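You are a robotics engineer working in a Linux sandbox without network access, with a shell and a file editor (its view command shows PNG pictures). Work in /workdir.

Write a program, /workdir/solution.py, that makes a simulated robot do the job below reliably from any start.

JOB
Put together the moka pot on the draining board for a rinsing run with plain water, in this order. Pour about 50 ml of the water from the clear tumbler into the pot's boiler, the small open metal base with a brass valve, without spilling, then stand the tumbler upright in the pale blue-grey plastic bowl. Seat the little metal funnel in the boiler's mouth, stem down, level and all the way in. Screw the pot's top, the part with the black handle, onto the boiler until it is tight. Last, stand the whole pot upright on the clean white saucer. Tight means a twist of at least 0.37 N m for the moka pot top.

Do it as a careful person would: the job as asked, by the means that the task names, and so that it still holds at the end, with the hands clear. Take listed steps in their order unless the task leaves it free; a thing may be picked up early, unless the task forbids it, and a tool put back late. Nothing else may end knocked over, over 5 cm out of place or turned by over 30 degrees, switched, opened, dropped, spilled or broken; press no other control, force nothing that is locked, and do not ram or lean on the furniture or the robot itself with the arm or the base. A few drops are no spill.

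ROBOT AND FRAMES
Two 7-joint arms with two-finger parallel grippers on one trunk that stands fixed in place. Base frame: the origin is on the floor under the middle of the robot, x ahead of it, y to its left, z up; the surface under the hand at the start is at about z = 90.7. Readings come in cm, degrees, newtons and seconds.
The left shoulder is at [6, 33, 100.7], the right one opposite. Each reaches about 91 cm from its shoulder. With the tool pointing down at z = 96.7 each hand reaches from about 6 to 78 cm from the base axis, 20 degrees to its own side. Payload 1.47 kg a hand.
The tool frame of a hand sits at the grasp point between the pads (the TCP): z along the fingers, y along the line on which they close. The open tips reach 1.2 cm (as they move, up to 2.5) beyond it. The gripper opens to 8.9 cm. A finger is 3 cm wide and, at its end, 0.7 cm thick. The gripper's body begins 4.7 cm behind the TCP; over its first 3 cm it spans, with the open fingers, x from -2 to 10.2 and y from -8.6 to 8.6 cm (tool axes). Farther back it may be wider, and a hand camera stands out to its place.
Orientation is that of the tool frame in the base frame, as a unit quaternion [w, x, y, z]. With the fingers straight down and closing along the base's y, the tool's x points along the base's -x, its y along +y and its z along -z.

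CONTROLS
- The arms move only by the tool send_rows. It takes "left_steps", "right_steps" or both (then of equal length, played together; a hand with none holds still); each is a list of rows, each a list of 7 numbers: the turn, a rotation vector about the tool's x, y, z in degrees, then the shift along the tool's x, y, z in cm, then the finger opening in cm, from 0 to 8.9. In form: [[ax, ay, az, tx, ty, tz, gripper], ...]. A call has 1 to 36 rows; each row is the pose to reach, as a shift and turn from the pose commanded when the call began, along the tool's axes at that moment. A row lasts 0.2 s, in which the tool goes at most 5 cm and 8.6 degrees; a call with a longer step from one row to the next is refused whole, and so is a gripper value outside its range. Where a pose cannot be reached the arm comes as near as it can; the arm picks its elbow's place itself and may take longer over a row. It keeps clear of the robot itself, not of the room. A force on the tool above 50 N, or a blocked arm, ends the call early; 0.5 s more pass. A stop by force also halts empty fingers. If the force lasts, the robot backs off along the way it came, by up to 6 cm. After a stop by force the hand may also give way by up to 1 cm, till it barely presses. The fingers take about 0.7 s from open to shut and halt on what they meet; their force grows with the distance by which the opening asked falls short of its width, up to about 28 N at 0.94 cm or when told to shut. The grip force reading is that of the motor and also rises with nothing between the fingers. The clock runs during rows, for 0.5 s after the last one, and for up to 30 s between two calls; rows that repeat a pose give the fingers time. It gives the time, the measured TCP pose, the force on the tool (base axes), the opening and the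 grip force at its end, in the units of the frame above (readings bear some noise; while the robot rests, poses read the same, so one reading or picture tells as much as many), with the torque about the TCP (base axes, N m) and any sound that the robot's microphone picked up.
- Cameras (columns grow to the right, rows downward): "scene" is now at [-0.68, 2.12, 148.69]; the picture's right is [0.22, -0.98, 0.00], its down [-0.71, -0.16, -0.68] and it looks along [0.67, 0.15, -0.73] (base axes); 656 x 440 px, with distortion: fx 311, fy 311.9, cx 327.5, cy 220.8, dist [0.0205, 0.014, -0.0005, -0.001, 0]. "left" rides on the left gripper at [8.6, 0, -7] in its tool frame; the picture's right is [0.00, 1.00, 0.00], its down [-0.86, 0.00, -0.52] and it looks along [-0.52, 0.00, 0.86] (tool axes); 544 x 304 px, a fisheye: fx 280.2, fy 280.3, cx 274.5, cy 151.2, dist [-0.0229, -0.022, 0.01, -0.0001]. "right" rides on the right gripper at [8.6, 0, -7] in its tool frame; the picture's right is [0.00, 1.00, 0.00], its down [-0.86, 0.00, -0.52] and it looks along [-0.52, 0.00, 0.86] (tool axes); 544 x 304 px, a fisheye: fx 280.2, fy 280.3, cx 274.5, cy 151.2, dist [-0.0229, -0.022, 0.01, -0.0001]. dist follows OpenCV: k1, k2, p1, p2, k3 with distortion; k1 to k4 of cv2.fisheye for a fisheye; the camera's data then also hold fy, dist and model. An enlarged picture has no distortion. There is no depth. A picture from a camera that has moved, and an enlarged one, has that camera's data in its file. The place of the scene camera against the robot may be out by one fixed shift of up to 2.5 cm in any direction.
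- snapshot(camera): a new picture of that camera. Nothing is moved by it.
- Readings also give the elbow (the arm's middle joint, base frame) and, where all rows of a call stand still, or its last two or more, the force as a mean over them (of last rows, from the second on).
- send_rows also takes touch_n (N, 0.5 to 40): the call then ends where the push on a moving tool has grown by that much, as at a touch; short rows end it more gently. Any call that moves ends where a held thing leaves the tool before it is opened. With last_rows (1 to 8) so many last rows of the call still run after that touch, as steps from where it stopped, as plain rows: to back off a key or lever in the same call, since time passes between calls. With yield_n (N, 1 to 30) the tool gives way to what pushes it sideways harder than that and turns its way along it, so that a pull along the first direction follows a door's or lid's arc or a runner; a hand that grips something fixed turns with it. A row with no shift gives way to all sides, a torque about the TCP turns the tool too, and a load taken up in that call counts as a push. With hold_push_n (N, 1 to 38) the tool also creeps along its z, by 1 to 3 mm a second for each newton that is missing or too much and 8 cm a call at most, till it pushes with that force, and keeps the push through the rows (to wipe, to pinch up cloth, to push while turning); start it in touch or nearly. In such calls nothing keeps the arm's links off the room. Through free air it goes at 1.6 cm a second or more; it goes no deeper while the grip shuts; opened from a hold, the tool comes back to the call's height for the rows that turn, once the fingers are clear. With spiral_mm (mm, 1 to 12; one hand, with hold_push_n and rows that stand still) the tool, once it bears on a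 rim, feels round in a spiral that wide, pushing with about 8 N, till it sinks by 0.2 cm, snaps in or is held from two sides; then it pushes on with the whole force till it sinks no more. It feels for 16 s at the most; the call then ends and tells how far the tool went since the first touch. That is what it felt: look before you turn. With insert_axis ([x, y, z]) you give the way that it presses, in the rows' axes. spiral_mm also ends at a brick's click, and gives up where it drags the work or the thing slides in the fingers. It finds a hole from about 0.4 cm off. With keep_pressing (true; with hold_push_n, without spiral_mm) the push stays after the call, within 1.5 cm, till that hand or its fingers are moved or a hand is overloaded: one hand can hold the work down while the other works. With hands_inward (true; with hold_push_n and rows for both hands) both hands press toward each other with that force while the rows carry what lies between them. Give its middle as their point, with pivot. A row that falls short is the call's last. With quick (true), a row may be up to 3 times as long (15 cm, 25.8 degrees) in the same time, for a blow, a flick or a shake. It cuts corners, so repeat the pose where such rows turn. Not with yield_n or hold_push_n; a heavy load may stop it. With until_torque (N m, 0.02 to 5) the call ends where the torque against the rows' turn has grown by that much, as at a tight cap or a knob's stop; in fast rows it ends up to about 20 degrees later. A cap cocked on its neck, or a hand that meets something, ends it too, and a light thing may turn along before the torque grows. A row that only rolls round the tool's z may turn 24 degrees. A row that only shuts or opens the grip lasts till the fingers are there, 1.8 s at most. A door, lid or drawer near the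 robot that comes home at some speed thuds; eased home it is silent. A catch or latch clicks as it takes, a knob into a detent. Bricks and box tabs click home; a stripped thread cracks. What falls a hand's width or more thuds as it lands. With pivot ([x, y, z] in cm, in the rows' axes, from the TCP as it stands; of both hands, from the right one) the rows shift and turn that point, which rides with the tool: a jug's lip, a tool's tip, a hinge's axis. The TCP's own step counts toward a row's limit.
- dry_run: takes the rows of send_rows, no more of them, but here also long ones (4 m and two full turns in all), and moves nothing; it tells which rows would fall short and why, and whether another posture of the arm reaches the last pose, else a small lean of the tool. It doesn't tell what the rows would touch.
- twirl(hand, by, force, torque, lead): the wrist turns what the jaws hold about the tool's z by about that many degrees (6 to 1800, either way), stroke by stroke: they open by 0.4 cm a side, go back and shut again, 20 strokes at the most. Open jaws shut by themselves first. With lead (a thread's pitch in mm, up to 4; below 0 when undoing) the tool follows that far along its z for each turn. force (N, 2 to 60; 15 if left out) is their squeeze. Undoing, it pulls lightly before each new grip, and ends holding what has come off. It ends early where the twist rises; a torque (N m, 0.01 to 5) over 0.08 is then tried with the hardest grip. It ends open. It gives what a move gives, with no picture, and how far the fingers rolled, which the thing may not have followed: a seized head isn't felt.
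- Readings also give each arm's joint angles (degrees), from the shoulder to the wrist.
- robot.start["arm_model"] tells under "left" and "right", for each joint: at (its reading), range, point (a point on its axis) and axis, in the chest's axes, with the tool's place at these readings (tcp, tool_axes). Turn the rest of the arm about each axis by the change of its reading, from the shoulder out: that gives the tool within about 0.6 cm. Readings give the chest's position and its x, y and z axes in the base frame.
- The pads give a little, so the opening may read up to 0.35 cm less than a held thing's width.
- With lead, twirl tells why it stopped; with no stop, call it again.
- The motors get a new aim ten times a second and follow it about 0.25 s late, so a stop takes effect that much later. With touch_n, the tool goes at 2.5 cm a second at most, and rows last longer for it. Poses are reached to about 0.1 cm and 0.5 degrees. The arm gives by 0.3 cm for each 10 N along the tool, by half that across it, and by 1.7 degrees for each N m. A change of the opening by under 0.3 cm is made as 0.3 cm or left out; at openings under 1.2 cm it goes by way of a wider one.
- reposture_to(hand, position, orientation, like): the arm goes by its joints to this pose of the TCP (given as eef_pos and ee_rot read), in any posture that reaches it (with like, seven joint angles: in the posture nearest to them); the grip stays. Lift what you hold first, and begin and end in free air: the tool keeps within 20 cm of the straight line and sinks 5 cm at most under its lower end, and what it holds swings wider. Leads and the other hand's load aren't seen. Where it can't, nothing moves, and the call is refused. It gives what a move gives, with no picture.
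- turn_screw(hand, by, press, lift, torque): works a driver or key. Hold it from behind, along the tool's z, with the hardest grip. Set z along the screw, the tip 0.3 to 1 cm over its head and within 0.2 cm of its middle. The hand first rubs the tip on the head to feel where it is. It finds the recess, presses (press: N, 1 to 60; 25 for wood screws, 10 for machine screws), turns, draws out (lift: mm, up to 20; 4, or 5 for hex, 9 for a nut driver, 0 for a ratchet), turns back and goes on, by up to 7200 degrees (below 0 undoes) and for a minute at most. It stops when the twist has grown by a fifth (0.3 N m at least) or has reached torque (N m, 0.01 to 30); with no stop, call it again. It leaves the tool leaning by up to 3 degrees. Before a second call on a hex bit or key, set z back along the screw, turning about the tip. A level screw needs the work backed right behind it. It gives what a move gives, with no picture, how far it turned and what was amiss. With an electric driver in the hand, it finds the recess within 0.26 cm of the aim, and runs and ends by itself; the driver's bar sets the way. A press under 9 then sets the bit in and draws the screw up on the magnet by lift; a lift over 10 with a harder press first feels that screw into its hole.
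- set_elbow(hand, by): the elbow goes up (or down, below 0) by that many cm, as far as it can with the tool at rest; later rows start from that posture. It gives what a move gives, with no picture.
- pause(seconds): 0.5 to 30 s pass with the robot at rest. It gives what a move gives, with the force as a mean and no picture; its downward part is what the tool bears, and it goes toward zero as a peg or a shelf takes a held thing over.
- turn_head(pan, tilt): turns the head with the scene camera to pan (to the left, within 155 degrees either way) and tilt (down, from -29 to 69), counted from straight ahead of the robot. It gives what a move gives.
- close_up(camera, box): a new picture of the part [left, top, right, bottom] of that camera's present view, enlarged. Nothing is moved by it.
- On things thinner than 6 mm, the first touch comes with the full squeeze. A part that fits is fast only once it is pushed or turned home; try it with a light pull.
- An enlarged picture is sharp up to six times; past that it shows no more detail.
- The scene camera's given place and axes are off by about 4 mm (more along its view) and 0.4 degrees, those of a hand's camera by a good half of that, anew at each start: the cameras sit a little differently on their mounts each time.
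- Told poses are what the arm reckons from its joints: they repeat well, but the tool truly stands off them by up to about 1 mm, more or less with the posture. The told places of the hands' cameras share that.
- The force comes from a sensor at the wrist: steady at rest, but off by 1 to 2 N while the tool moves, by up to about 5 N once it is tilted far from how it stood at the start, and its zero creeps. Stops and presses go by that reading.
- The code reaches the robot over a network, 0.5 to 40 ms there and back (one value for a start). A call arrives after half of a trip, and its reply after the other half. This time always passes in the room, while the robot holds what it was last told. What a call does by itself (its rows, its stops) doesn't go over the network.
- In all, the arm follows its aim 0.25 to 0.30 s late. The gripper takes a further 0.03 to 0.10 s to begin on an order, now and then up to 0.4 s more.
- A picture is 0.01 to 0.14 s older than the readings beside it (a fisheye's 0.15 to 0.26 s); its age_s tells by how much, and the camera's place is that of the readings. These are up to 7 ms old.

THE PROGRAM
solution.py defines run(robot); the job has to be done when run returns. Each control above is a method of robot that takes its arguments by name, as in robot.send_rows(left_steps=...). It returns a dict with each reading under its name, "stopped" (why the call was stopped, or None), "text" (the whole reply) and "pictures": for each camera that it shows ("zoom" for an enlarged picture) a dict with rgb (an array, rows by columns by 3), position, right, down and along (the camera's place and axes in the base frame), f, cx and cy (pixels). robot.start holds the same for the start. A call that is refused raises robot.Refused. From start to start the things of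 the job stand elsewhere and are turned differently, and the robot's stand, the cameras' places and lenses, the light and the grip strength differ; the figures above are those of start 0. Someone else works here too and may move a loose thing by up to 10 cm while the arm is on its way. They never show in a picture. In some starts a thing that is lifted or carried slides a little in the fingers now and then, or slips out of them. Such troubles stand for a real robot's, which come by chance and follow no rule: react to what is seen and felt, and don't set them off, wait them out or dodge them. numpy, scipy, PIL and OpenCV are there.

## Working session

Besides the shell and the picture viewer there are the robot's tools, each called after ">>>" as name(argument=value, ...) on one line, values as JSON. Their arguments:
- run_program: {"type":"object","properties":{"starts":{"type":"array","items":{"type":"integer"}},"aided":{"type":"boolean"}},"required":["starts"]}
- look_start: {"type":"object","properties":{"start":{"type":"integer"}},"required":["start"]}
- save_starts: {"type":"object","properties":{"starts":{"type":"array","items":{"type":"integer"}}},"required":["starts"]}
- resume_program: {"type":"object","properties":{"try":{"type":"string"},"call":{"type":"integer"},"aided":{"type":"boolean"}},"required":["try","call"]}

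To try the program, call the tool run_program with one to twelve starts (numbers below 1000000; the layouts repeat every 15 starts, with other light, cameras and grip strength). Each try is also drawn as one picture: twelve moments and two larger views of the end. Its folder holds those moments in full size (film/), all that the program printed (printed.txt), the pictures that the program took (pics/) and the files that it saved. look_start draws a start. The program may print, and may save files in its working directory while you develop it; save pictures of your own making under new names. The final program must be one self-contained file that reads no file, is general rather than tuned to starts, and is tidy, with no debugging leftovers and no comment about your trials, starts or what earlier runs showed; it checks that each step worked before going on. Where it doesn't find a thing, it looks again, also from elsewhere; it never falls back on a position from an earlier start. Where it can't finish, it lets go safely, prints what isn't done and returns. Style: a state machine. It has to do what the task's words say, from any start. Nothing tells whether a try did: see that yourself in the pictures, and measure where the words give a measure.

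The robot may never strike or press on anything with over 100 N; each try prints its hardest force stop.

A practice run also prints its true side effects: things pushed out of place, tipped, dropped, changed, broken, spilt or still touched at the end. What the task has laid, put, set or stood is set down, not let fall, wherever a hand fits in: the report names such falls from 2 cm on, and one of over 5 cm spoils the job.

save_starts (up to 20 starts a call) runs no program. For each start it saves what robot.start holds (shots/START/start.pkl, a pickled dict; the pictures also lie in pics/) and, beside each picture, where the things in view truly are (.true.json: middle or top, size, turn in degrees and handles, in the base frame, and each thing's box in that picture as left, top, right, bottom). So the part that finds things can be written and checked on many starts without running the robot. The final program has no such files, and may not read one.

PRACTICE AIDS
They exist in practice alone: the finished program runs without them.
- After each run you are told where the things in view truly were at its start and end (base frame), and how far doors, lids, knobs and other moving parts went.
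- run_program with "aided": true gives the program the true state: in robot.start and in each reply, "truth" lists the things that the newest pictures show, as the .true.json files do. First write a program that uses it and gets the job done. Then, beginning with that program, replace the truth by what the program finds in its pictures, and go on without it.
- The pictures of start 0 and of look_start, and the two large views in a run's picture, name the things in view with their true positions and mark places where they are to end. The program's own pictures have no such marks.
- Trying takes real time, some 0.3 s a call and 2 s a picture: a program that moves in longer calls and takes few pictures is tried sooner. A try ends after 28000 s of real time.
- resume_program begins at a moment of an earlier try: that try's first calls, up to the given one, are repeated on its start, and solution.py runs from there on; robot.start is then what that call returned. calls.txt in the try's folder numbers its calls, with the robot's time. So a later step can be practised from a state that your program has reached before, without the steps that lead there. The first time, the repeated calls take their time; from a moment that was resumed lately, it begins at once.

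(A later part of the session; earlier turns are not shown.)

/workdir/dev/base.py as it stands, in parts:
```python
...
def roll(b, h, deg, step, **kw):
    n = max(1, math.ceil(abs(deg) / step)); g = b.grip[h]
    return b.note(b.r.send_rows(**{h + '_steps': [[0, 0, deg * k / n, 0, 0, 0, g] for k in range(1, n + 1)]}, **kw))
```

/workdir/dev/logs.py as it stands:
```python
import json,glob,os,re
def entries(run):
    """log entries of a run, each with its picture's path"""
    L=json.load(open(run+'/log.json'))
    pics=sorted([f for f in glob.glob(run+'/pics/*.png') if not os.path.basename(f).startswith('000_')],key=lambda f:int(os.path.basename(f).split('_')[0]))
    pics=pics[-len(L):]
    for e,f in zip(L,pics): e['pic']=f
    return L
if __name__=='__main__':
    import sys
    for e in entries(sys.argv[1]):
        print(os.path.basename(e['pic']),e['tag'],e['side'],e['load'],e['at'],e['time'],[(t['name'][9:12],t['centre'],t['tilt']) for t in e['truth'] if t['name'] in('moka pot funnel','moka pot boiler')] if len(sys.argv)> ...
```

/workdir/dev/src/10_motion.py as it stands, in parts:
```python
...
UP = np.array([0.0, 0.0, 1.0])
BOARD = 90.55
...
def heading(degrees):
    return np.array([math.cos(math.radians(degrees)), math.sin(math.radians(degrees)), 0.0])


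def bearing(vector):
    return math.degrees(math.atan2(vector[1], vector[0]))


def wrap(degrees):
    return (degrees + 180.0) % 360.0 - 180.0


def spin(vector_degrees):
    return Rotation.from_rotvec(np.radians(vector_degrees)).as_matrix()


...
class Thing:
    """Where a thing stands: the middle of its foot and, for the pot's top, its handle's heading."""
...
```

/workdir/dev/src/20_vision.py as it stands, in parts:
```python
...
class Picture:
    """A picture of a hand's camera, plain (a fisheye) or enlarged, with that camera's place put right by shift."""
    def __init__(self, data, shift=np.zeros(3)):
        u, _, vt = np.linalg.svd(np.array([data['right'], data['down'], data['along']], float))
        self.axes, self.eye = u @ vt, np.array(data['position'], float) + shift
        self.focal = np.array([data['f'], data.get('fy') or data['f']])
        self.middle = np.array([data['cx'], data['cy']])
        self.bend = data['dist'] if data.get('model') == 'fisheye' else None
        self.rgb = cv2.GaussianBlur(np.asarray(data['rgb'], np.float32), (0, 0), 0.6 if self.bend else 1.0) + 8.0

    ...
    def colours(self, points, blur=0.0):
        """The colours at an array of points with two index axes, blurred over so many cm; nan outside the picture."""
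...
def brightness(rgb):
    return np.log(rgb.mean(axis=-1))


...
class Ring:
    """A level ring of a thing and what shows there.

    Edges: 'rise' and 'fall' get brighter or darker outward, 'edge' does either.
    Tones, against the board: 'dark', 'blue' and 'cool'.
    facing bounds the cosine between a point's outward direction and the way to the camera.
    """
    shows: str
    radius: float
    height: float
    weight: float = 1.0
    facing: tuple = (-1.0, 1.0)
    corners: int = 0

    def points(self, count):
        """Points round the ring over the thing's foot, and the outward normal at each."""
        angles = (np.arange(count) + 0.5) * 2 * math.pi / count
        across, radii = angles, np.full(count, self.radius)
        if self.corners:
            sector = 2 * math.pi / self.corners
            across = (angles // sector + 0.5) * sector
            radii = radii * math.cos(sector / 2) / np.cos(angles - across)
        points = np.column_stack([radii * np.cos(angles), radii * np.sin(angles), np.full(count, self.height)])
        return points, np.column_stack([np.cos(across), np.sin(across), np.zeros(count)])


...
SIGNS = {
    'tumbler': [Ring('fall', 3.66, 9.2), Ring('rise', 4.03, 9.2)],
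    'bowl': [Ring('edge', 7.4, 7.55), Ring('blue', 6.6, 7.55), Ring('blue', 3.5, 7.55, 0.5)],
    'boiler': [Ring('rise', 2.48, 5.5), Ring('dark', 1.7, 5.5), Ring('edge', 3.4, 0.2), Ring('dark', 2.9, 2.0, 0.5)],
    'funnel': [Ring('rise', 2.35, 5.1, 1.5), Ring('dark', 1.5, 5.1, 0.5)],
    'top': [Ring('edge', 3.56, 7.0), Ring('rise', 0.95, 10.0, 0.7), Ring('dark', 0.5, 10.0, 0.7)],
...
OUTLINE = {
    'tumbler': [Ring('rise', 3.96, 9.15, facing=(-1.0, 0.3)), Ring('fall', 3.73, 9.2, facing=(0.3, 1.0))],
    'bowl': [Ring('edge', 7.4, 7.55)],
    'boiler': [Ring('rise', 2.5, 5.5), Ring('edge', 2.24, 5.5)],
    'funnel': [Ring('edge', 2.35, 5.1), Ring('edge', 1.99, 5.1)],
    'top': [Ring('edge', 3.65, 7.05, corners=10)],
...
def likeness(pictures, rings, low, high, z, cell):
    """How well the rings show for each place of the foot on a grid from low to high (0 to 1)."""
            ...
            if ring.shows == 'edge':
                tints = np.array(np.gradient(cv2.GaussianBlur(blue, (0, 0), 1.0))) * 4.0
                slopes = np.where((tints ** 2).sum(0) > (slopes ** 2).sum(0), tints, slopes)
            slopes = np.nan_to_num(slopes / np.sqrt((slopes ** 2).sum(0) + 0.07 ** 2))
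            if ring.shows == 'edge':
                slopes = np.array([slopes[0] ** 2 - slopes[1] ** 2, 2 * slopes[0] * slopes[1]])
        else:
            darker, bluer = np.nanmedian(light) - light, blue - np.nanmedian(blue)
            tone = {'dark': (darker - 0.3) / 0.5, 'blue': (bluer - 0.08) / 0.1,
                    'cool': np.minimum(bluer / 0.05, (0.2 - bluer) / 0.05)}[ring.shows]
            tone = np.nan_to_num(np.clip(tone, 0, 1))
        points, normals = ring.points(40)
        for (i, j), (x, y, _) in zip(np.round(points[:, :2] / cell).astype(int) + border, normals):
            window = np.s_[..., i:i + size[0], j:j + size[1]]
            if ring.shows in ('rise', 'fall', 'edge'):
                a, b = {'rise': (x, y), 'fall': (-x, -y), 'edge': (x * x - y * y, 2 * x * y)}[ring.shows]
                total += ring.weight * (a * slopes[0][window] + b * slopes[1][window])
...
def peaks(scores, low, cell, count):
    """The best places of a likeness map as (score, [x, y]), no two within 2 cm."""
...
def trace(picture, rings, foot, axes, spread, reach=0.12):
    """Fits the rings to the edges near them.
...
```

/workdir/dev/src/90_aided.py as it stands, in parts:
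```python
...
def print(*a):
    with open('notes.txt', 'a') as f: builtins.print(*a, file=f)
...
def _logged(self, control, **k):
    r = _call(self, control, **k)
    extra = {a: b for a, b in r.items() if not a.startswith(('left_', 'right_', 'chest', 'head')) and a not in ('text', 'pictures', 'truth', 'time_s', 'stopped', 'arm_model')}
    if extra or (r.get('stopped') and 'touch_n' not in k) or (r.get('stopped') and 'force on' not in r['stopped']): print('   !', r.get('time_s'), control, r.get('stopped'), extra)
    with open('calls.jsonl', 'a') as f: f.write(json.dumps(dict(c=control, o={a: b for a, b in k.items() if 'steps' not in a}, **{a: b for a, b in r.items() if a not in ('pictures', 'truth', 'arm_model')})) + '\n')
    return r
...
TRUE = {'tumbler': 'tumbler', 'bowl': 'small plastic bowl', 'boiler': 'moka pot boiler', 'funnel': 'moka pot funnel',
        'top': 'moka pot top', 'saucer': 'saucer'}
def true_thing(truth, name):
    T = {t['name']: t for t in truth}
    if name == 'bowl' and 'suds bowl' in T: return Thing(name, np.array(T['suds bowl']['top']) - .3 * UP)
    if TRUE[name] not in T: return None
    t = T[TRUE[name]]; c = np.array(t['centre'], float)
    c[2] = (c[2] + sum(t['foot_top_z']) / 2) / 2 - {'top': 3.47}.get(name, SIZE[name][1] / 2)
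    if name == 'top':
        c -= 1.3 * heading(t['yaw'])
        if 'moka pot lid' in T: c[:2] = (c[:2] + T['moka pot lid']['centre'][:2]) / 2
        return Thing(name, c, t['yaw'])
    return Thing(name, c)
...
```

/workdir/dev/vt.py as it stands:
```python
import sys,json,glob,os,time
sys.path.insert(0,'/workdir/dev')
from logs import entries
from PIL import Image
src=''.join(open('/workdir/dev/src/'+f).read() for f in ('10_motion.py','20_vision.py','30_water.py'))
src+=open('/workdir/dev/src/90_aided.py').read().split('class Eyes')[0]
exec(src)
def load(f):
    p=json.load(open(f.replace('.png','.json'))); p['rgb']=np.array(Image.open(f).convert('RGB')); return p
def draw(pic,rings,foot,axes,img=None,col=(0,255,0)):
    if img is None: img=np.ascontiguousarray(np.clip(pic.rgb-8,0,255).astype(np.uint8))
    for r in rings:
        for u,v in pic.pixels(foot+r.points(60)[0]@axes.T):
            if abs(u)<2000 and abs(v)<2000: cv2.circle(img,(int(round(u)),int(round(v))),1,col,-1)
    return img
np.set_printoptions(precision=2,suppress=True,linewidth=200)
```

```bash
cd /workdir; sed -i 's/0.6 if self.bend else 1.0/1.0 if self.bend is None else 0.6/' dev/src/20_vision.py; grep -H "MOVED\|SHIFT\|   ! \|not listed" runs/021_*/notes.txt | cut -c10-220; cat runs/021_start44/notes.txt; python3 dev/logs.py runs/021_start44 x | tail -9 | cut -c1-200; tail -12 runs/021_start44/calls.txt
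```

```text
start31/notes.txt:   ! 6.0 send_rows None {"left joints allow a turn about the tool's z of": [230.0, -200.0]}
start31/notes.txt:   ! 12.0 send_rows None {"right joints allow a turn about the tool's z of": [200.0, -230.0]}
start31/notes.txt:   ! None snapshot None {'taken': ''}
start31/notes.txt:   ! None close_up None {'1.62 times; it has an f, cx and cy of its own': ''}
start31/notes.txt:   ! None close_up None {'1.66 times; it has an f, cx and cy of its own': ''}
start31/notes.txt:   ! None snapshot None {'taken': ''}
start31/notes.txt:   ! None close_up None {'1.62 times; it has an f, cx and cy of its own': ''}
start31/notes.txt:   ! None close_up None {'1.66 times; it has an f, cx and cy of its own': ''}
start31/notes.txt:   ! 14.7 send_rows None {"left joints allow a turn about the tool's z of": [220.0, -300.0]}
start31/notes.txt:   ! 15.5 send_rows None {"left joints allow a turn about the tool's z of": [220.0, -300.0]}
start31/notes.txt:   ! 16.2 send_rows None {"left joints allow a turn about the tool's z of": [220.0, -300.0]}
start31/notes.txt:   ! 19.0 send_rows None {"right joints allow a turn about the tool's z of": [120.0, -310.0]}
start31/notes.txt:   ! 20.0 send_rows None {"right joints allow a turn about the tool's z of": [120.0, -310.0]}
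start31/notes.txt:   ! 20.9 send_rows None {"right joints allow a turn about the tool's z of": [120.0, -310.0]}
start31/notes.txt:   ! None snapshot None {'taken': ''}
start31/notes.txt:   ! None close_up None {'3.61 times; it has an f, cx and cy of its own': ''}
start31/notes.txt:   ! 26.7 send_rows None {"right joints allow a turn about the tool's z of": [310.0, -80.0]}
start31/notes.txt:   ! 27.4 send_rows None {"right joints allow a turn about the tool's z of": [310.0, -120.0]}
start31/notes.txt:   ! None snapshot None {'taken': ''}
start31/notes.txt:   ! None close_up None {'3.61 times; it has an f, cx and cy of its own': ''}
start31/notes.txt:   ! 31.9 send_rows None {"right joints allow a turn about the tool's z of": [290.0, -140.0]}
start31/notes.txt:   ! 32.7 send_rows None {"right joints allow a turn about the tool's z of": [300.0, -140.0]}
start31/notes.txt:   ! 33.4 send_rows None {"right joints allow a turn about the tool's z of": [300.0, -140.0]}
start31/notes.txt:   ! 37.4 send_rows None {"left joints allow a turn about the tool's z of": [90.0, -270.0]}
start31/notes.txt:   ! 38.2 send_rows None {"left joints allow a turn about the tool's z of": [90.0, -270.0]}
start31/notes.txt:   ! None snapshot None {'taken': ''}
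start31/notes.txt:   ! None close_up None {'3.03 times; it has an f, cx and cy of its own': ''}
start31/notes.txt:   ! 44.0 send_rows None {"left joints allow a turn about the tool's z of": [270.0, -90.0]}
start31/notes.txt:   ! None snapshot None {'taken': ''}
start31/notes.txt:   ! None close_up None {'3.03 times; it has an f, cx and cy of its own': ''}
start31/notes.txt:   ! 45.3 send_rows None {"left joints allow a turn about the tool's z of": [270.0, -90.0]}
start31/notes.txt:   ! 50.0 send_rows None {"left joints allow a turn about the tool's z of": [130.0, -290.0]}
start31/notes.txt:   ! 50.8 send_rows None {"left joints allow a turn about the tool's z of": [130.0, -290.0]}
start31/notes.txt:   ! None snapshot None {'taken': ''}
start31/notes.txt:   ! None close_up None {'3.01 times; it has an f, cx and cy of its own': ''}
start31/notes.txt:   ! 52.0 send_rows None {"left joints allow a turn about the tool's z of": [130.0, -300.0]}
start31/notes.txt:   ! 52.8 send_rows None {"left joints allow a turn about the tool's z of": [130.0, -300.0]}
start31/notes.txt:   ! 53.6 send_rows None {"left joints allow a turn about the tool's z of": [130.0, -300.0]}
start31/notes.txt:   ! None snapshot None {'taken': ''}
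start31/notes.txt:   ! None close_up None {'2.10 times; it has an f, cx and cy of its own': ''}
start31/notes.txt:   ! 57.8 send_rows None {"left joints allow a turn about the tool's z of": [130.0, -300.0]}
start31/notes.txt:   ! 58.6 send_rows None {"left joints allow a turn about the tool's z of": [130.0, -300.0]}
start31/notes.txt:   ! 59.4 send_rows None {"left joints allow a turn about the tool's z of": [130.0, -300.0]}
start31/notes.txt:   ! 60.1 send_rows None {"left joints allow a turn about the tool's z of": [130.0, -300.0]}
start31/notes.txt:   ! 63.6 send_rows None {"left joints allow a turn about the tool's z of": [130.0, -300.0]}
start31/notes.txt:   ! 65.0 send_rows None {"left joints allow a turn about the tool's z of": [130.0, -300.0]}
start31/notes.txt:   ! None snapshot None {'taken': ''}
start31/notes.txt:   ! None snapshot None {'taken': ''}
start32/notes.txt:   ! 6.0 send_rows None {"left joints allow a turn about the tool's z of": [230.0, -200.0]}
start32/notes.txt:   ! 11.9 send_rows None {"right joints allow a turn about the tool's z of": [200.0, -230.0]}
start32/notes.txt:   ! None snapshot None {'taken': ''}
start32/notes.txt:   ! None close_up None {'1.62 times; it has an f, cx and cy of its own': ''}
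start32/notes.txt:   ! None close_up None {'1.66 times; it has an f, cx and cy of its own': ''}
start32/notes.txt:   ! None snapshot None {'taken': ''}
start32/notes.txt:   ! None close_up None {'1.62 times; it has an f, cx and cy of its own': ''}
start32/notes.txt:   ! None close_up None {'1.66 times; it has an f, cx and cy of its own': ''}
start32/notes.txt:   ! 14.5 send_rows None {"left joints allow a turn about the tool's z of": [220.0, -300.0]}
start32/notes.txt:   ! 15.3 send_rows None {"left joints allow a turn about the tool's z of": [220.0, -300.0]}
start32/notes.txt:   ! 16.0 send_rows None {"left joints allow a turn about the tool's z of": [220.0, -300.0]}
start32/notes.txt:   ! 19.2 send_rows None {"right joints allow a turn about the tool's z of": [100.0, -260.0]}
start32/notes.txt:   ! None snapshot None {'taken': ''}
start32/notes.txt:   ! None close_up None {'3.62 times; it has an f, cx and cy of its own': ''}
start32/notes.txt:   ! 25.1 send_rows None {"right joints allow a turn about the tool's z of": [290.0, -80.0]}
start32/notes.txt:   ! 25.9 send_rows None {"right joints allow a turn about the tool's z of": [290.0, -80.0]}
start32/notes.txt:   ! None snapshot None {'taken': ''}
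start32/notes.txt:   ! None close_up None {'3.62 times; it has an f, cx and cy of its own': ''}
start32/notes.txt:   ! 30.6 send_rows None {"right joints allow a turn about the tool's z of": [190.0, -210.0]}
start32/notes.txt:   ! 31.4 send_rows None {"right joints allow a turn about the tool's z of": [200.0, -210.0]}
start32/notes.txt:   ! 32.1 send_rows None {"right joints allow a turn about the tool's z of": [200.0, -210.0]}
start32/notes.txt:   ! 35.9 send_rows None {"left joints allow a turn about the tool's z of": [150.0, -280.0]}
start32/notes.txt:   ! None snapshot None {'taken': ''}
start32/notes.txt:   ! None close_up None {'3.60 times; it has an f, cx and cy of its own': ''}
start32/notes.txt:   ! 41.6 send_rows None {"left joints allow a turn about the tool's z of": [340.0, -90.0]}
start32/notes.txt:   ! 42.4 send_rows None {"left joints allow a turn about the tool's z of": [340.0, -90.0]}
start32/notes.txt:   ! None snapshot None {'taken': ''}
start32/notes.txt:   ! None close_up None {'3.61 times; it has an f, cx and cy of its own': ''}
start32/notes.txt:SHIFT boiler left 0.0 [54.   17.7  90.45] [49.79999924 13.20000076 90.45      ]
start32/notes.txt:   ! 43.8 send_rows None {"left joints allow a turn about the tool's z of": [340.0, -90.0]}
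start32/notes.txt:   ! 47.1 send_rows None {"left joints allow a turn about the tool's z of": [170.0, -170.0]}
start32/notes.txt:   ! None snapshot None {'taken': ''}
start32/notes.txt:   ! None close_up None {'3.01 times; it has an f, cx and cy of its own': ''}
start32/notes.txt:   ! 48.1 send_rows None {"left joints allow a turn about the tool's z of": [170.0, -170.0]}
start32/notes.txt:   ! 48.9 send_rows None {"left joints allow a turn about the tool's z of": [170.0, -170.0]}
start32/notes.txt:   ! None snapshot None {'taken': ''}
start32/notes.txt:   ! None close_up None {'2.81 times; it has an f, cx and cy of its own': ''}
start32/notes.txt:   ! 51.2 send_rows None {"left joints allow a turn about the tool's z of": [170.0, -170.0]}
start32/notes.txt:   ! 52.0 send_rows None {"left joints allow a turn about the tool's z of": [170.0, -170.0]}
start32/notes.txt:   ! 55.4 send_rows None {"left joints allow a turn about the tool's z of": [170.0, -170.0]}
start32/notes.txt:   ! 56.7 send_rows None {"left joints allow a turn about the tool's z of": [170.0, -170.0]}
start32/notes.txt:   ! 57.4 send_rows None {"left joints allow a turn about the tool's z of": [170.0, -170.0]}
start32/notes.txt:   ! None snapshot None {'taken': ''}
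start32/notes.txt:   ! 60.7 send_rows None {"left joints allow a turn about the tool's z of": [170.0, -170.0]}
start32/notes.txt:   ! None snapshot None {'taken': ''}
start32/notes.txt:   ! 61.7 send_rows None {"left joints allow a turn about the tool's z of": [170.0, -170.0]}
start32/notes.txt:   ! 64.5 send_rows stopped in row 11 (left hand): the force on the tool changed by as much as was asked; the commanded pose now lies on the row's line, as far along as the tool got {"left join
start32/notes.txt:   ! 65.8 send_rows None {"left joints allow a turn about the tool's z of": [170.0, -170.0]}
start32/notes.txt:   ! 66.9 send_rows None {"left joints allow a turn about the tool's z of": [170.0, -170.0]}
start32/notes.txt:   ! 67.7 send_rows None {"left joints allow a turn about the tool's z of": [170.0, -170.0]}
start32/notes.txt:   ! 68.4 send_rows None {"left joints allow a turn about the tool's z of": [170.0, -170.0]}
start32/notes.txt:   ! 69.8 send_rows None {"left joints allow a turn about the tool's z of": [170.0, -170.0]}
start32/notes.txt:   ! 72.8 send_rows None {"left joints allow a turn about the tool's z of": [130.0, -290.0]}
start32/notes.txt:   ! 73.5 send_rows None {"left joints allow a turn about the tool's z of": [130.0, -290.0]}
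start32/notes.txt:   ! 74.2 send_rows None {"left joints allow a turn about the tool's z of": [130.0, -290.0]}
start32/notes.txt:   ! None snapshot None {'taken': ''}
start32/notes.txt:   ! None close_up None {'3.01 times; it has an f, cx and cy of its own': ''}
start32/notes.txt:   ! 75.4 send_rows None {"left joints allow a turn about the tool's z of": [130.0, -300.0]}
start32/notes.txt:   ! None snapshot None {'taken': ''}
start32/notes.txt:   ! None close_up None {'2.10 times; it has an f, cx and cy of its own': ''}
start32/notes.txt:   ! 79.6 send_rows None {"left joints allow a turn about the tool's z of": [130.0, -300.0]}
start32/notes.txt:   ! 80.3 send_rows None {"left joints allow a turn about the tool's z of": [130.0, -300.0]}
start32/notes.txt:   ! 81.1 send_rows None {"left joints allow a turn about the tool's z of": [130.0, -300.0]}
start32/notes.txt:   ! 81.8 send_rows None {"left joints allow a turn about the tool's z of": [130.0, -300.0]}
start32/notes.txt:   ! 84.9 send_rows None {"left joints allow a turn about the tool's z of": [130.0, -300.0]}
start32/notes.txt:   ! 86.2 send_rows None {"left joints allow a turn about the tool's z of": [130.0, -300.0]}
start32/notes.txt:   ! 87.0 send_rows None {"left joints allow a turn about the tool's z of": [130.0, -300.0]}
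start32/notes.txt:   ! 87.7 send_rows None {"left joints allow a turn about the tool's z of": [130.0, -300.0]}
start32/notes.txt:   ! None snapshot None {'taken': ''}
start32/notes.txt:   ! None snapshot None {'taken': ''}
start33/notes.txt:   ! 6.0 send_rows None {"left joints allow a turn about the tool's z of": [230.0, -200.0]}
start33/notes.txt:   ! 6.7 send_rows None {"left joints allow a turn about the tool's z of": [230.0, -200.0]}
start33/notes.txt:   ! 7.4 send_rows None {"left joints allow a turn about the tool's z of": [230.0, -200.0]}
start33/notes.txt:   ! 13.4 send_rows None {"right joints allow a turn about the tool's z of": [200.0, -230.0]}
start33/notes.txt:   ! 14.3 send_rows None {"right joints allow a turn about the tool's z of": [200.0, -230.0]}
start33/notes.txt:   ! 15.0 send_rows None {"right joints allow a turn about the tool's z of": [200.0, -230.0]}
start33/notes.txt:   ! None snapshot None {'taken': ''}
start33/notes.txt:   ! None close_up None {'1.62 times; it has an f, cx and cy of its own': ''}
start33/notes.txt:   ! None close_up None {'1.66 times; it has an f, cx and cy of its own': ''}
start33/notes.txt:   ! None snapshot None {'taken': ''}
start33/notes.txt:   ! None close_up None {'1.62 times; it has an f, cx and cy of its own': ''}
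start33/notes.txt:   ! None close_up None {'1.66 times; it has an f, cx and cy of its own': ''}
start33/notes.txt:   ! 17.8 send_rows None {"left joints allow a turn about the tool's z of": [220.0, -290.0]}
start33/notes.txt:   ! 18.5 send_rows None {"left joints allow a turn about the tool's z of": [220.0, -290.0]}
start33/notes.txt:   ! 19.2 send_rows None {"left joints allow a turn about the tool's z of": [220.0, -290.0]}
start33/notes.txt:   ! 22.0 send_rows None {"right joints allow a turn about the tool's z of": [120.0, -260.0]}
start33/notes.txt:   ! 22.7 send_rows None {"right joints allow a turn about the tool's z of": [120.0, -260.0]}
start33/notes.txt:   ! 23.5 send_rows None {"right joints allow a turn about the tool's z of": [120.0, -260.0]}
start33/notes.txt:   ! None snapshot None {'taken': ''}
start33/notes.txt:   ! None close_up None {'3.05 times; it has an f, cx and cy of its own': ''}
start33/notes.txt:   ! 29.3 send_rows None {"right joints allow a turn about the tool's z of": [300.0, -80.0]}
start33/notes.txt:   ! 30.0 send_rows None {"right joints allow a turn about the tool's z of": [300.0, -80.0]}
start33/notes.txt:   ! 30.8 send_rows None {"right joints allow a turn about the tool's z of": [300.0, -80.0]}
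start33/notes.txt:   ! None snapshot None {'taken': ''}
start33/notes.txt:   ! None close_up None {'3.06 times; it has an f, cx and cy of its own': ''}
start33/notes.txt:   ! 35.3 send_rows None {"right joints allow a turn about the tool's z of": [200.0, -210.0]}
start33/notes.txt:   ! 36.1 send_rows None {"right joints allow a turn about the tool's z of": [190.0, -210.0]}
start33/notes.txt:   ! 36.8 send_rows None {"right joints allow a turn about the tool's z of": [200.0, -210.0]}
start33/notes.txt:   ! 40.8 send_rows None {"left joints allow a turn about the tool's z of": [160.0, -340.0]}
start33/notes.txt:   ! 41.5 send_rows None {"left joints allow a turn about the tool's z of": [160.0, -340.0]}
start33/notes.txt:   ! None snapshot None {'taken': ''}
start33/notes.txt:   ! None close_up None {'3.60 times; it has an f, cx and cy of its own': ''}
start33/notes.txt:   ! 47.3 send_rows None {"left joints allow a turn about the tool's z of": [340.0, -160.0]}
< truncated lines 152-465 >
start42/notes.txt:   ! 52.1 send_rows None {"left joints allow a turn about the tool's z of": [130.0, -300.0]}
start42/notes.txt:   ! None snapshot None {'taken': ''}
start42/notes.txt:   ! None close_up None {'2.11 times; it has an f, cx and cy of its own': ''}
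start42/notes.txt:   ! 56.5 send_rows None {"left joints allow a turn about the tool's z of": [130.0, -300.0]}
start42/notes.txt:   ! 57.3 send_rows None {"left joints allow a turn about the tool's z of": [130.0, -300.0]}
start42/notes.txt:   ! 60.2 send_rows None {"left joints allow a turn about the tool's z of": [130.0, -300.0]}
start42/notes.txt:   ! 61.5 send_rows None {"left joints allow a turn about the tool's z of": [140.0, -300.0]}
start42/notes.txt:   ! None snapshot None {'taken': ''}
start42/notes.txt:   ! None snapshot None {'taken': ''}
start43/notes.txt:   ! 6.1 send_rows None {"left joints allow a turn about the tool's z of": [230.0, -200.0]}
start43/notes.txt:   ! 12.1 send_rows None {"right joints allow a turn about the tool's z of": [200.0, -230.0]}
start43/notes.txt:   ! None snapshot None {'taken': ''}
start43/notes.txt:   ! None close_up None {'1.62 times; it has an f, cx and cy of its own': ''}
start43/notes.txt:   ! None close_up None {'1.66 times; it has an f, cx and cy of its own': ''}
start43/notes.txt:   ! None snapshot None {'taken': ''}
start43/notes.txt:   ! None close_up None {'1.62 times; it has an f, cx and cy of its own': ''}
start43/notes.txt:   ! None close_up None {'1.66 times; it has an f, cx and cy of its own': ''}
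start43/notes.txt:   ! 14.7 send_rows None {"left joints allow a turn about the tool's z of": [220.0, -300.0]}
start43/notes.txt:   ! 15.5 send_rows None {"left joints allow a turn about the tool's z of": [220.0, -300.0]}
start43/notes.txt:   ! 16.2 send_rows None {"left joints allow a turn about the tool's z of": [220.0, -300.0]}
start43/notes.txt:   ! 19.0 send_rows None {"right joints allow a turn about the tool's z of": [130.0, -260.0]}
start43/notes.txt:   ! 19.7 send_rows None {"right joints allow a turn about the tool's z of": [130.0, -260.0]}
start43/notes.txt:   ! None snapshot None {'taken': ''}
start43/notes.txt:   ! None close_up None {'3.03 times; it has an f, cx and cy of its own': ''}
start43/notes.txt:   ! 25.5 send_rows None {"right joints allow a turn about the tool's z of": [320.0, -80.0]}
start43/notes.txt:   ! None snapshot None {'taken': ''}
start43/notes.txt:   ! None close_up None {'3.04 times; it has an f, cx and cy of its own': ''}
start43/notes.txt:   ! 29.9 send_rows None {"right joints allow a turn about the tool's z of": [300.0, -220.0]}
start43/notes.txt:   ! 30.6 send_rows None {"right joints allow a turn about the tool's z of": [300.0, -220.0]}
start43/notes.txt:   ! 31.4 send_rows None {"right joints allow a turn about the tool's z of": [300.0, -220.0]}
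start43/notes.txt:   ! 36.1 send_rows None {"left joints allow a turn about the tool's z of": [80.0, -260.0]}
start43/notes.txt:   ! None snapshot None {'taken': ''}
start43/notes.txt:   ! None close_up None {'3.06 times; it has an f, cx and cy of its own': ''}
start43/notes.txt:   ! 42.0 send_rows None {"left joints allow a turn about the tool's z of": [270.0, -80.0]}
start43/notes.txt:   ! None snapshot None {'taken': ''}
start43/notes.txt:   ! None close_up None {'3.04 times; it has an f, cx and cy of its own': ''}
start43/notes.txt:   ! 43.2 send_rows None {"left joints allow a turn about the tool's z of": [270.0, -80.0]}
start43/notes.txt:   ! 47.4 send_rows None {"left joints allow a turn about the tool's z of": [140.0, -280.0]}
start43/notes.txt:   ! 48.1 send_rows None {"left joints allow a turn about the tool's z of": [140.0, -280.0]}
start43/notes.txt:   ! None snapshot None {'taken': ''}
start43/notes.txt:   ! None close_up None {'3.00 times; it has an f, cx and cy of its own': ''}
start43/notes.txt:   ! 49.3 send_rows None {"left joints allow a turn about the tool's z of": [140.0, -290.0]}
start43/notes.txt:   ! 50.1 send_rows None {"left joints allow a turn about the tool's z of": [140.0, -290.0]}
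start43/notes.txt:   ! 50.8 send_rows None {"left joints allow a turn about the tool's z of": [140.0, -290.0]}
start43/notes.txt:   ! None snapshot None {'taken': ''}
start43/notes.txt:   ! None close_up None {'2.11 times; it has an f, cx and cy of its own': ''}
start43/notes.txt:   ! 55.0 send_rows None {"left joints allow a turn about the tool's z of": [150.0, -300.0]}
start43/notes.txt:   ! 55.7 send_rows None {"left joints allow a turn about the tool's z of": [150.0, -300.0]}
start43/notes.txt:   ! 56.5 send_rows None {"left joints allow a turn about the tool's z of": [150.0, -300.0]}
start43/notes.txt:   ! 57.2 send_rows None {"left joints allow a turn about the tool's z of": [150.0, -300.0]}
start43/notes.txt:   ! 60.1 send_rows None {"left joints allow a turn about the tool's z of": [150.0, -300.0]}
start43/notes.txt:   ! 61.4 send_rows None {"left joints allow a turn about the tool's z of": [150.0, -290.0]}
start43/notes.txt:   ! None snapshot None {'taken': ''}
start43/notes.txt:   ! None snapshot None {'taken': ''}
start44/notes.txt:   ! 6.0 send_rows None {"left joints allow a turn about the tool's z of": [230.0, -200.0]}
start44/notes.txt:   ! 12.0 send_rows None {"right joints allow a turn about the tool's z of": [200.0, -240.0]}
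start44/notes.txt:   ! None snapshot None {'taken': ''}
start44/notes.txt:   ! None close_up None {'1.62 times; it has an f, cx and cy of its own': ''}
start44/notes.txt:   ! None close_up None {'1.66 times; it has an f, cx and cy of its own': ''}
start44/notes.txt:   ! None snapshot None {'taken': ''}
start44/notes.txt:   ! None close_up None {'1.62 times; it has an f, cx and cy of its own': ''}
start44/notes.txt:   ! None close_up None {'1.66 times; it has an f, cx and cy of its own': ''}
start44/notes.txt:   ! 14.8 send_rows None {"left joints allow a turn about the tool's z of": [220.0, -300.0]}
start44/notes.txt:   ! 18.2 send_rows None {"right joints allow a turn about the tool's z of": [80.0, -260.0]}
start44/notes.txt:   ! 18.9 send_rows None {"right joints allow a turn about the tool's z of": [80.0, -260.0]}
start44/notes.txt:   ! None snapshot None {'taken': ''}
start44/notes.txt:   ! None close_up None {'3.04 times; it has an f, cx and cy of its own': ''}
start44/notes.txt:   ! 25.0 send_rows None {"right joints allow a turn about the tool's z of": [260.0, -80.0]}
start44/notes.txt:   ! None snapshot None {'taken': ''}
start44/notes.txt:   ! None close_up None {'3.05 times; it has an f, cx and cy of its own': ''}
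start44/notes.txt:   ! 28.9 send_rows None {"right joints allow a turn about the tool's z of": [290.0, -220.0]}
start44/notes.txt:   ! 29.7 send_rows None {"right joints allow a turn about the tool's z of": [290.0, -220.0]}
start44/notes.txt:   ! 30.5 send_rows None {"right joints allow a turn about the tool's z of": [290.0, -220.0]}
start44/notes.txt:   ! 34.5 send_rows None {"left joints allow a turn about the tool's z of": [80.0, -270.0]}
start44/notes.txt:   ! 35.2 send_rows None {"left joints allow a turn about the tool's z of": [80.0, -270.0]}
start44/notes.txt:   ! 36.0 send_rows None {"left joints allow a turn about the tool's z of": [80.0, -270.0]}
start44/notes.txt:   ! None snapshot None {'taken': ''}
start44/notes.txt:   ! None close_up None {'3.62 times; it has an f, cx and cy of its own': ''}
start44/notes.txt:   ! 41.9 send_rows None {"left joints allow a turn about the tool's z of": [270.0, -80.0]}
start44/notes.txt:   ! None snapshot None {'taken': ''}
start44/notes.txt:   ! None close_up None {'3.60 times; it has an f, cx and cy of its own': ''}
start44/notes.txt:SHIFT boiler left 0.0 [ 50.2  -14.3   90.65] [ 48.70000076 -13.10000038  90.65      ]
start44/notes.txt:   ! 43.4 send_rows None {"left joints allow a turn about the tool's z of": [270.0, -80.0]}
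start44/notes.txt:   ! 47.0 send_rows None {"left joints allow a turn about the tool's z of": [200.0, -170.0]}
start44/notes.txt:   ! 47.8 send_rows None {"left joints allow a turn about the tool's z of": [200.0, -170.0]}
start44/notes.txt:   ! 48.6 send_rows None {"left joints allow a turn about the tool's z of": [200.0, -170.0]}
start44/notes.txt:   ! None snapshot None {'taken': ''}
start44/notes.txt:   ! None close_up None {'3.05 times; it has an f, cx and cy of its own': ''}
start44/notes.txt:   ! 49.7 send_rows None {"left joints allow a turn about the tool's z of": [200.0, -170.0]}
start44/notes.txt:   ! 50.5 send_rows None {"left joints allow a turn about the tool's z of": [200.0, -170.0]}
start44/notes.txt:   ! 51.2 send_rows None {"left joints allow a turn about the tool's z of": [200.0, -170.0]}
start44/notes.txt:   ! None snapshot None {'taken': ''}
start44/notes.txt:   MOVED boiler [ 50.2 -14.3  90.6] [ 44.9 -12.3  90.6] hand left [50.1, -14.35, 102.04] t 51.2
start44/notes.txt:   ! None close_up None {'3.24 times; it has an f, cx and cy of its own': ''}
start44/notes.txt:   ! 53.7 send_rows None {"left joints allow a turn about the tool's z of": [210.0, -170.0]}
start44/notes.txt:   ! 54.5 send_rows None {"left joints allow a turn about the tool's z of": [200.0, -170.0]}
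start44/notes.txt:   ! 57.5 send_rows None {"left joints allow a turn about the tool's z of": [200.0, -170.0]}
start44/notes.txt:   ! 58.8 send_rows None {"left joints allow a turn about the tool's z of": [200.0, -170.0]}
start44/notes.txt:   ! None snapshot None {'taken': ''}
start44/notes.txt:   ! None snapshot None {'taken': ''}
start44/notes.txt:   ! None snapshot None {'taken': ''}
== look_round 0.0
   ! 6.0 send_rows None {"left joints allow a turn about the tool's z of": [230.0, -200.0]}
   ! 12.0 send_rows None {"right joints allow a turn about the tool's z of": [200.0, -240.0]}
   ! None snapshot None {'taken': ''}
   ! None close_up None {'1.62 times; it has an f, cx and cy of its own': ''}
   ! None close_up None {'1.66 times; it has an f, cx and cy of its own': ''}
   ! None snapshot None {'taken': ''}
   ! None close_up None {'1.62 times; it has an f, cx and cy of its own': ''}
   ! None close_up None {'1.66 times; it has an f, cx and cy of its own': ''}
== calibrate 12.0
   ! 14.8 send_rows None {"left joints allow a turn about the tool's z of": [220.0, -300.0]}
   ! 18.2 send_rows None {"right joints allow a turn about the tool's z of": [80.0, -260.0]}
   ! 18.9 send_rows None {"right joints allow a turn about the tool's z of": [80.0, -260.0]}
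   ! None snapshot None {'taken': ''}
   ! None close_up None {'3.04 times; it has an f, cx and cy of its own': ''}
   ! 25.0 send_rows None {"right joints allow a turn about the tool's z of": [260.0, -80.0]}
   ! None snapshot None {'taken': ''}
   ! None close_up None {'3.05 times; it has an f, cx and cy of its own': ''}
   ! 28.9 send_rows None {"right joints allow a turn about the tool's z of": [290.0, -220.0]}
   ! 29.7 send_rows None {"right joints allow a turn about the tool's z of": [290.0, -220.0]}
   ! 30.5 send_rows None {"right joints allow a turn about the tool's z of": [290.0, -220.0]}
   ! 34.5 send_rows None {"left joints allow a turn about the tool's z of": [80.0, -270.0]}
   ! 35.2 send_rows None {"left joints allow a turn about the tool's z of": [80.0, -270.0]}
   ! 36.0 send_rows None {"left joints allow a turn about the tool's z of": [80.0, -270.0]}
   ! None snapshot None {'taken': ''}
   ! None close_up None {'3.62 times; it has an f, cx and cy of its own': ''}
   ! 41.9 send_rows None {"left joints allow a turn about the tool's z of": [270.0, -80.0]}
   ! None snapshot None {'taken': ''}
   ! None close_up None {'3.60 times; it has an f, cx and cy of its own': ''}
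== clear_way 41.9
SHIFT boiler left 0.0 [ 50.2  -14.3   90.65] [ 48.70000076 -13.10000038  90.65      ]
   ! 43.4 send_rows None {"left joints allow a turn about the tool's z of": [270.0, -80.0]}
   ! 47.0 send_rows None {"left joints allow a turn about the tool's z of": [200.0, -170.0]}
   ! 47.8 send_rows None {"left joints allow a turn about the tool's z of": [200.0, -170.0]}
   ! 48.6 send_rows None {"left joints allow a turn about the tool's z of": [200.0, -170.0]}
   ! None snapshot None {'taken': ''}
   ! None close_up None {'3.05 times; it has an f, cx and cy of its own': ''}
   ! 49.7 send_rows None {"left joints allow a turn about the tool's z of": [200.0, -170.0]}
   ! 50.5 send_rows None {"left joints allow a turn about the tool's z of": [200.0, -170.0]}
   ! 51.2 send_rows None {"left joints allow a turn about the tool's z of": [200.0, -170.0]}
   ! None snapshot None {'taken': ''}
   MOVED boiler [ 50.2 -14.3  90.6] [ 44.9 -12.3  90.6] hand left [50.1, -14.35, 102.04] t 51.2
   ! None close_up None {'3.24 times; it has an f, cx and cy of its own': ''}
   ! 53.7 send_rows None {"left joints allow a turn about the tool's z of": [210.0, -170.0]}
   ! 54.5 send_rows None {"left joints allow a turn about the tool's z of": [200.0, -170.0]}
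   ! 57.5 send_rows None {"left joints allow a turn about the tool's z of": [200.0, -170.0]}
   ! 58.8 send_rows None {"left joints allow a turn about the tool's z of": [200.0, -170.0]}
TROUBLE the fingers met 4.3 cm, not the boiler
   ! None snapshot None {'taken': ''}
   ! None snapshot None {'taken': ''}
   ! None snapshot None {'taken': ''}
030_zoom.png zoom funnel left None [54.06, 12.86, 103.02] 36.0 [('boi', [50.2, -14.3, 93.4], 0), ('fun', [53.0, 10.6, 93.0], 0)]
033_left.png locate funnel left None [51.95, 8.35, 103.1] 41.9 [('boi', [50.2, -14.3, 93.4], 0), ('fun', [53.0, 10.6, 93.0], 0)]
034_zoom.png zoom funnel left None [51.95, 8.35, 103.1] 41.9 [('boi', [50.2, -14.3, 93.4], 0), ('fun', [53.0, 10.6, 93.0], 0)]
040_left.png locate boiler left None [48.1, -12.96, 105.77] 48.6 [('boi', [50.2, -14.3, 93.4], 0), ('fun', [53.0, 10.6, 93.0], 0)]
041_zoom.png zoom boiler left None [48.1, -12.96, 105.77] 48.6 [('boi', [50.2, -14.3, 93.4], 0), ('fun', [53.0, 10.6, 93.0], 0)]
045_left.png locate boiler left None [50.1, -14.35, 102.04] 51.2 [('boi', [44.9, -12.3, 93.4], 0), ('fun', [53.0, 10.6, 93.0], 0)]
046_zoom.png zoom boiler left None [50.1, -14.35, 102.04] 51.2 [('boi', [44.9, -12.3, 93.4], 0), ('fun', [53.0, 10.6, 93.0], 0)]
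054_left.png hand left None [50.19, -14.29, 97.56] 58.8 [('boi', [44.9, -12.3, 93.4], 0), ('fun', [53.0, 10.6, 93.0], 0)]
055_right.png hand right None [29.98, -45.97, 122.08] 58.8 [('boi', [44.9, -12.3, 93.4], 0), ('fun', [53.0, 10.6, 93.0], 0)]
35 50.5 s send_rows
36 51.2 s send_rows
37 51.3 s snapshot
38 51.3 s close_up
39 53.7 s send_rows
40 54.5 s send_rows
41 56.1 s pause
42 57.5 s send_rows
43 58.8 s send_rows
44 58.9 s snapshot
45 58.9 s snapshot
46 59.0 s snapshotTraceback (most recent call last):
  File "/workdir/dev/logs.py", line 12, in <module>
    print(os.path.basename(e['pic']),e['tag'],e['side'],e['load'],e['at'],e['time'],[(t['name'][9:12],t['centre'],t['tilt']) for t in e['truth'] if t['name'] in('moka pot funnel','moka pot boiler')] if len(sys.argv)>2 else '')
                                                                                                                                      ~^^^^^^^^^
TypeError: 'NoneType' object is not iterable
```

```bash
cd /workdir; python3 - <<'E'
p='dev/src/90_aided.py'; s=open(p).read()
a=s.index("    extra = {"); b=s.index("    with open('calls.jsonl'")
s=s[:a]+"""    sound = [l for l in r['text'].split('\\n') if 'sound' in l or 'hear' in l]
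    if sound or (r.get('stopped') and 'by as much as was asked' not in r['stopped']): print('   !', r.get('time_s'), control, (r.get('stopped') or '')[:150], *sound)
"""+s[b:]
s=s.replace("    if TRUE[name] not in T: return None\n","    if name == 'top' and TRUE[name] not in T and 'moka pot lid' in T: return Thing(name, np.array(T['moka pot lid']['centre']) - 7.7 * UP, -90.)\n    if TRUE[name] not in T: return None\n")
open(p,'w').write(s)
p='dev/src/20_vision.py'; s=open(p).read()
s=s.replace("""    Tones, against the board: 'dark', 'blue' and 'cool'.""","""    Tones, against the board: 'dark', 'blue', 'cool' (a little blue) and 'warm'.""")
s=s.replace("""'blue': (bluer - 0.08) / 0.1,""","""'blue': (bluer - 0.08) / 0.1, 'warm': (-bluer - 0.02) / 0.1,""")
s=s.replace("Ring('dark', 2.9, 2.0, 0.5)],","Ring('warm', 2.9, 2.5)],")
s+='''def narrow_down(picture, rings, foot, axes, spread):
    """A coarse fit and then a fine one."""
    foot, axes, _ = trace(picture, rings, foot, axes, spread, 0.25)
    return trace(picture, rings, foot, axes, spread, 0.12)


def handle_heading(pictures, foot):
    """The way in which the black handle of the pot's top points."""
    headings = np.arange(0, 360, 3)
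    points = np.array([[foot + r * heading(h) + z * UP for h in headings] for r, z in ((4.9, 7.0), (5.5, 6.7), (5.7, 5.5))])
    light = np.nanmean([np.nan_to_num(brightness(picture.colours(points)), nan=5.0) for picture in pictures], axis=(0, 1))
    light = sum(np.roll(light, k) * (4 - abs(k)) for k in range(-3, 4))
    return wrap(float(headings[light.argmin()]))
'''
open(p,'w').write(s)
E
cat > /tmp/t4.py <<'E'
exec(open('/workdir/dev/vt.py').read())
from multiprocessing import Pool
import collections
def one(run):
    out=[]; rng=np.random.default_rng(1)
    for e in entries(run):
        if not e['tag'].startswith('zoom ') or not e['truth']: continue
        n=e['tag'][5:]; T=true_thing(e['truth'],n)
        if T is None or (len(sys.argv)>1 and n not in sys.argv[1:]): continue
        pic=Picture(load(e['pic'])); cell=.08; low=T.foot[:2]-2+rng.uniform(-1,1,2)
        s,p=peaks(likeness([pic],SIGNS[n],low,low+4,BOARD,cell),low,cell,1)[0]
        foot=np.array([*p,BOARD]); h=handle_heading([pic],foot) if n=='top' else 0
        f,ax,q=narrow_down(pic,OUTLINE[n],foot,spin(h*UP),[.3,.3,.3,.01,.01,5 if n=='top' else .01])
        R=Rotation.from_quat(np.roll(e['rot'],-1)).as_matrix()
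        out.append(dict(n=n,far=np.linalg.norm(pic.eye-T.foot)>35,s=s,q=q,err=f-T.foot,tool=R.T@(f-T.foot),h=(h,bearing(ax[:,0]),T.handle),pic=e['pic'],side=e['side']))
    return out
with Pool(2) as pool: R=sum(pool.map(one,['runs/015_start0','runs/019_start0']+sorted(glob.glob('runs/02[01]_*'))),[])
import pickle; pickle.dump(R,open('/tmp/R.pkl','wb'))
for n in SIGNS:
    for far in (1,0):
        X=[r for r in R if r['n']==n and r['far']==far]
        if not X: continue
        E=np.array([r['err'] for r in X]); pc=lambda k:np.percentile([r[k] for r in X],[0,10,50])
        print(n,'far' if far else 'near',len(X),'s',pc('s'),'q',pc('q'),'med',np.median(E,0),'mad',1.5*np.median(abs(E-np.median(E,0)),0),'big',(np.linalg.norm(E[:,:2],axis=1)>.7).sum())
        if n=='top': print('   ',np.round([wrap(r['h'][0]-r['h'][2]) for r in X]).astype(int), np.round([wrap(r['h'][1]-r['h'][2]) for r in X]).astype(int))
E
OMP_NUM_THREADS=1 python3 /tmp/t4.py 2>&1 | tail -30;  OMP_NUM_THREADS=1 python3 /tmp/t2.py boiler | cut -c1-100
```

```text
(no output)
```

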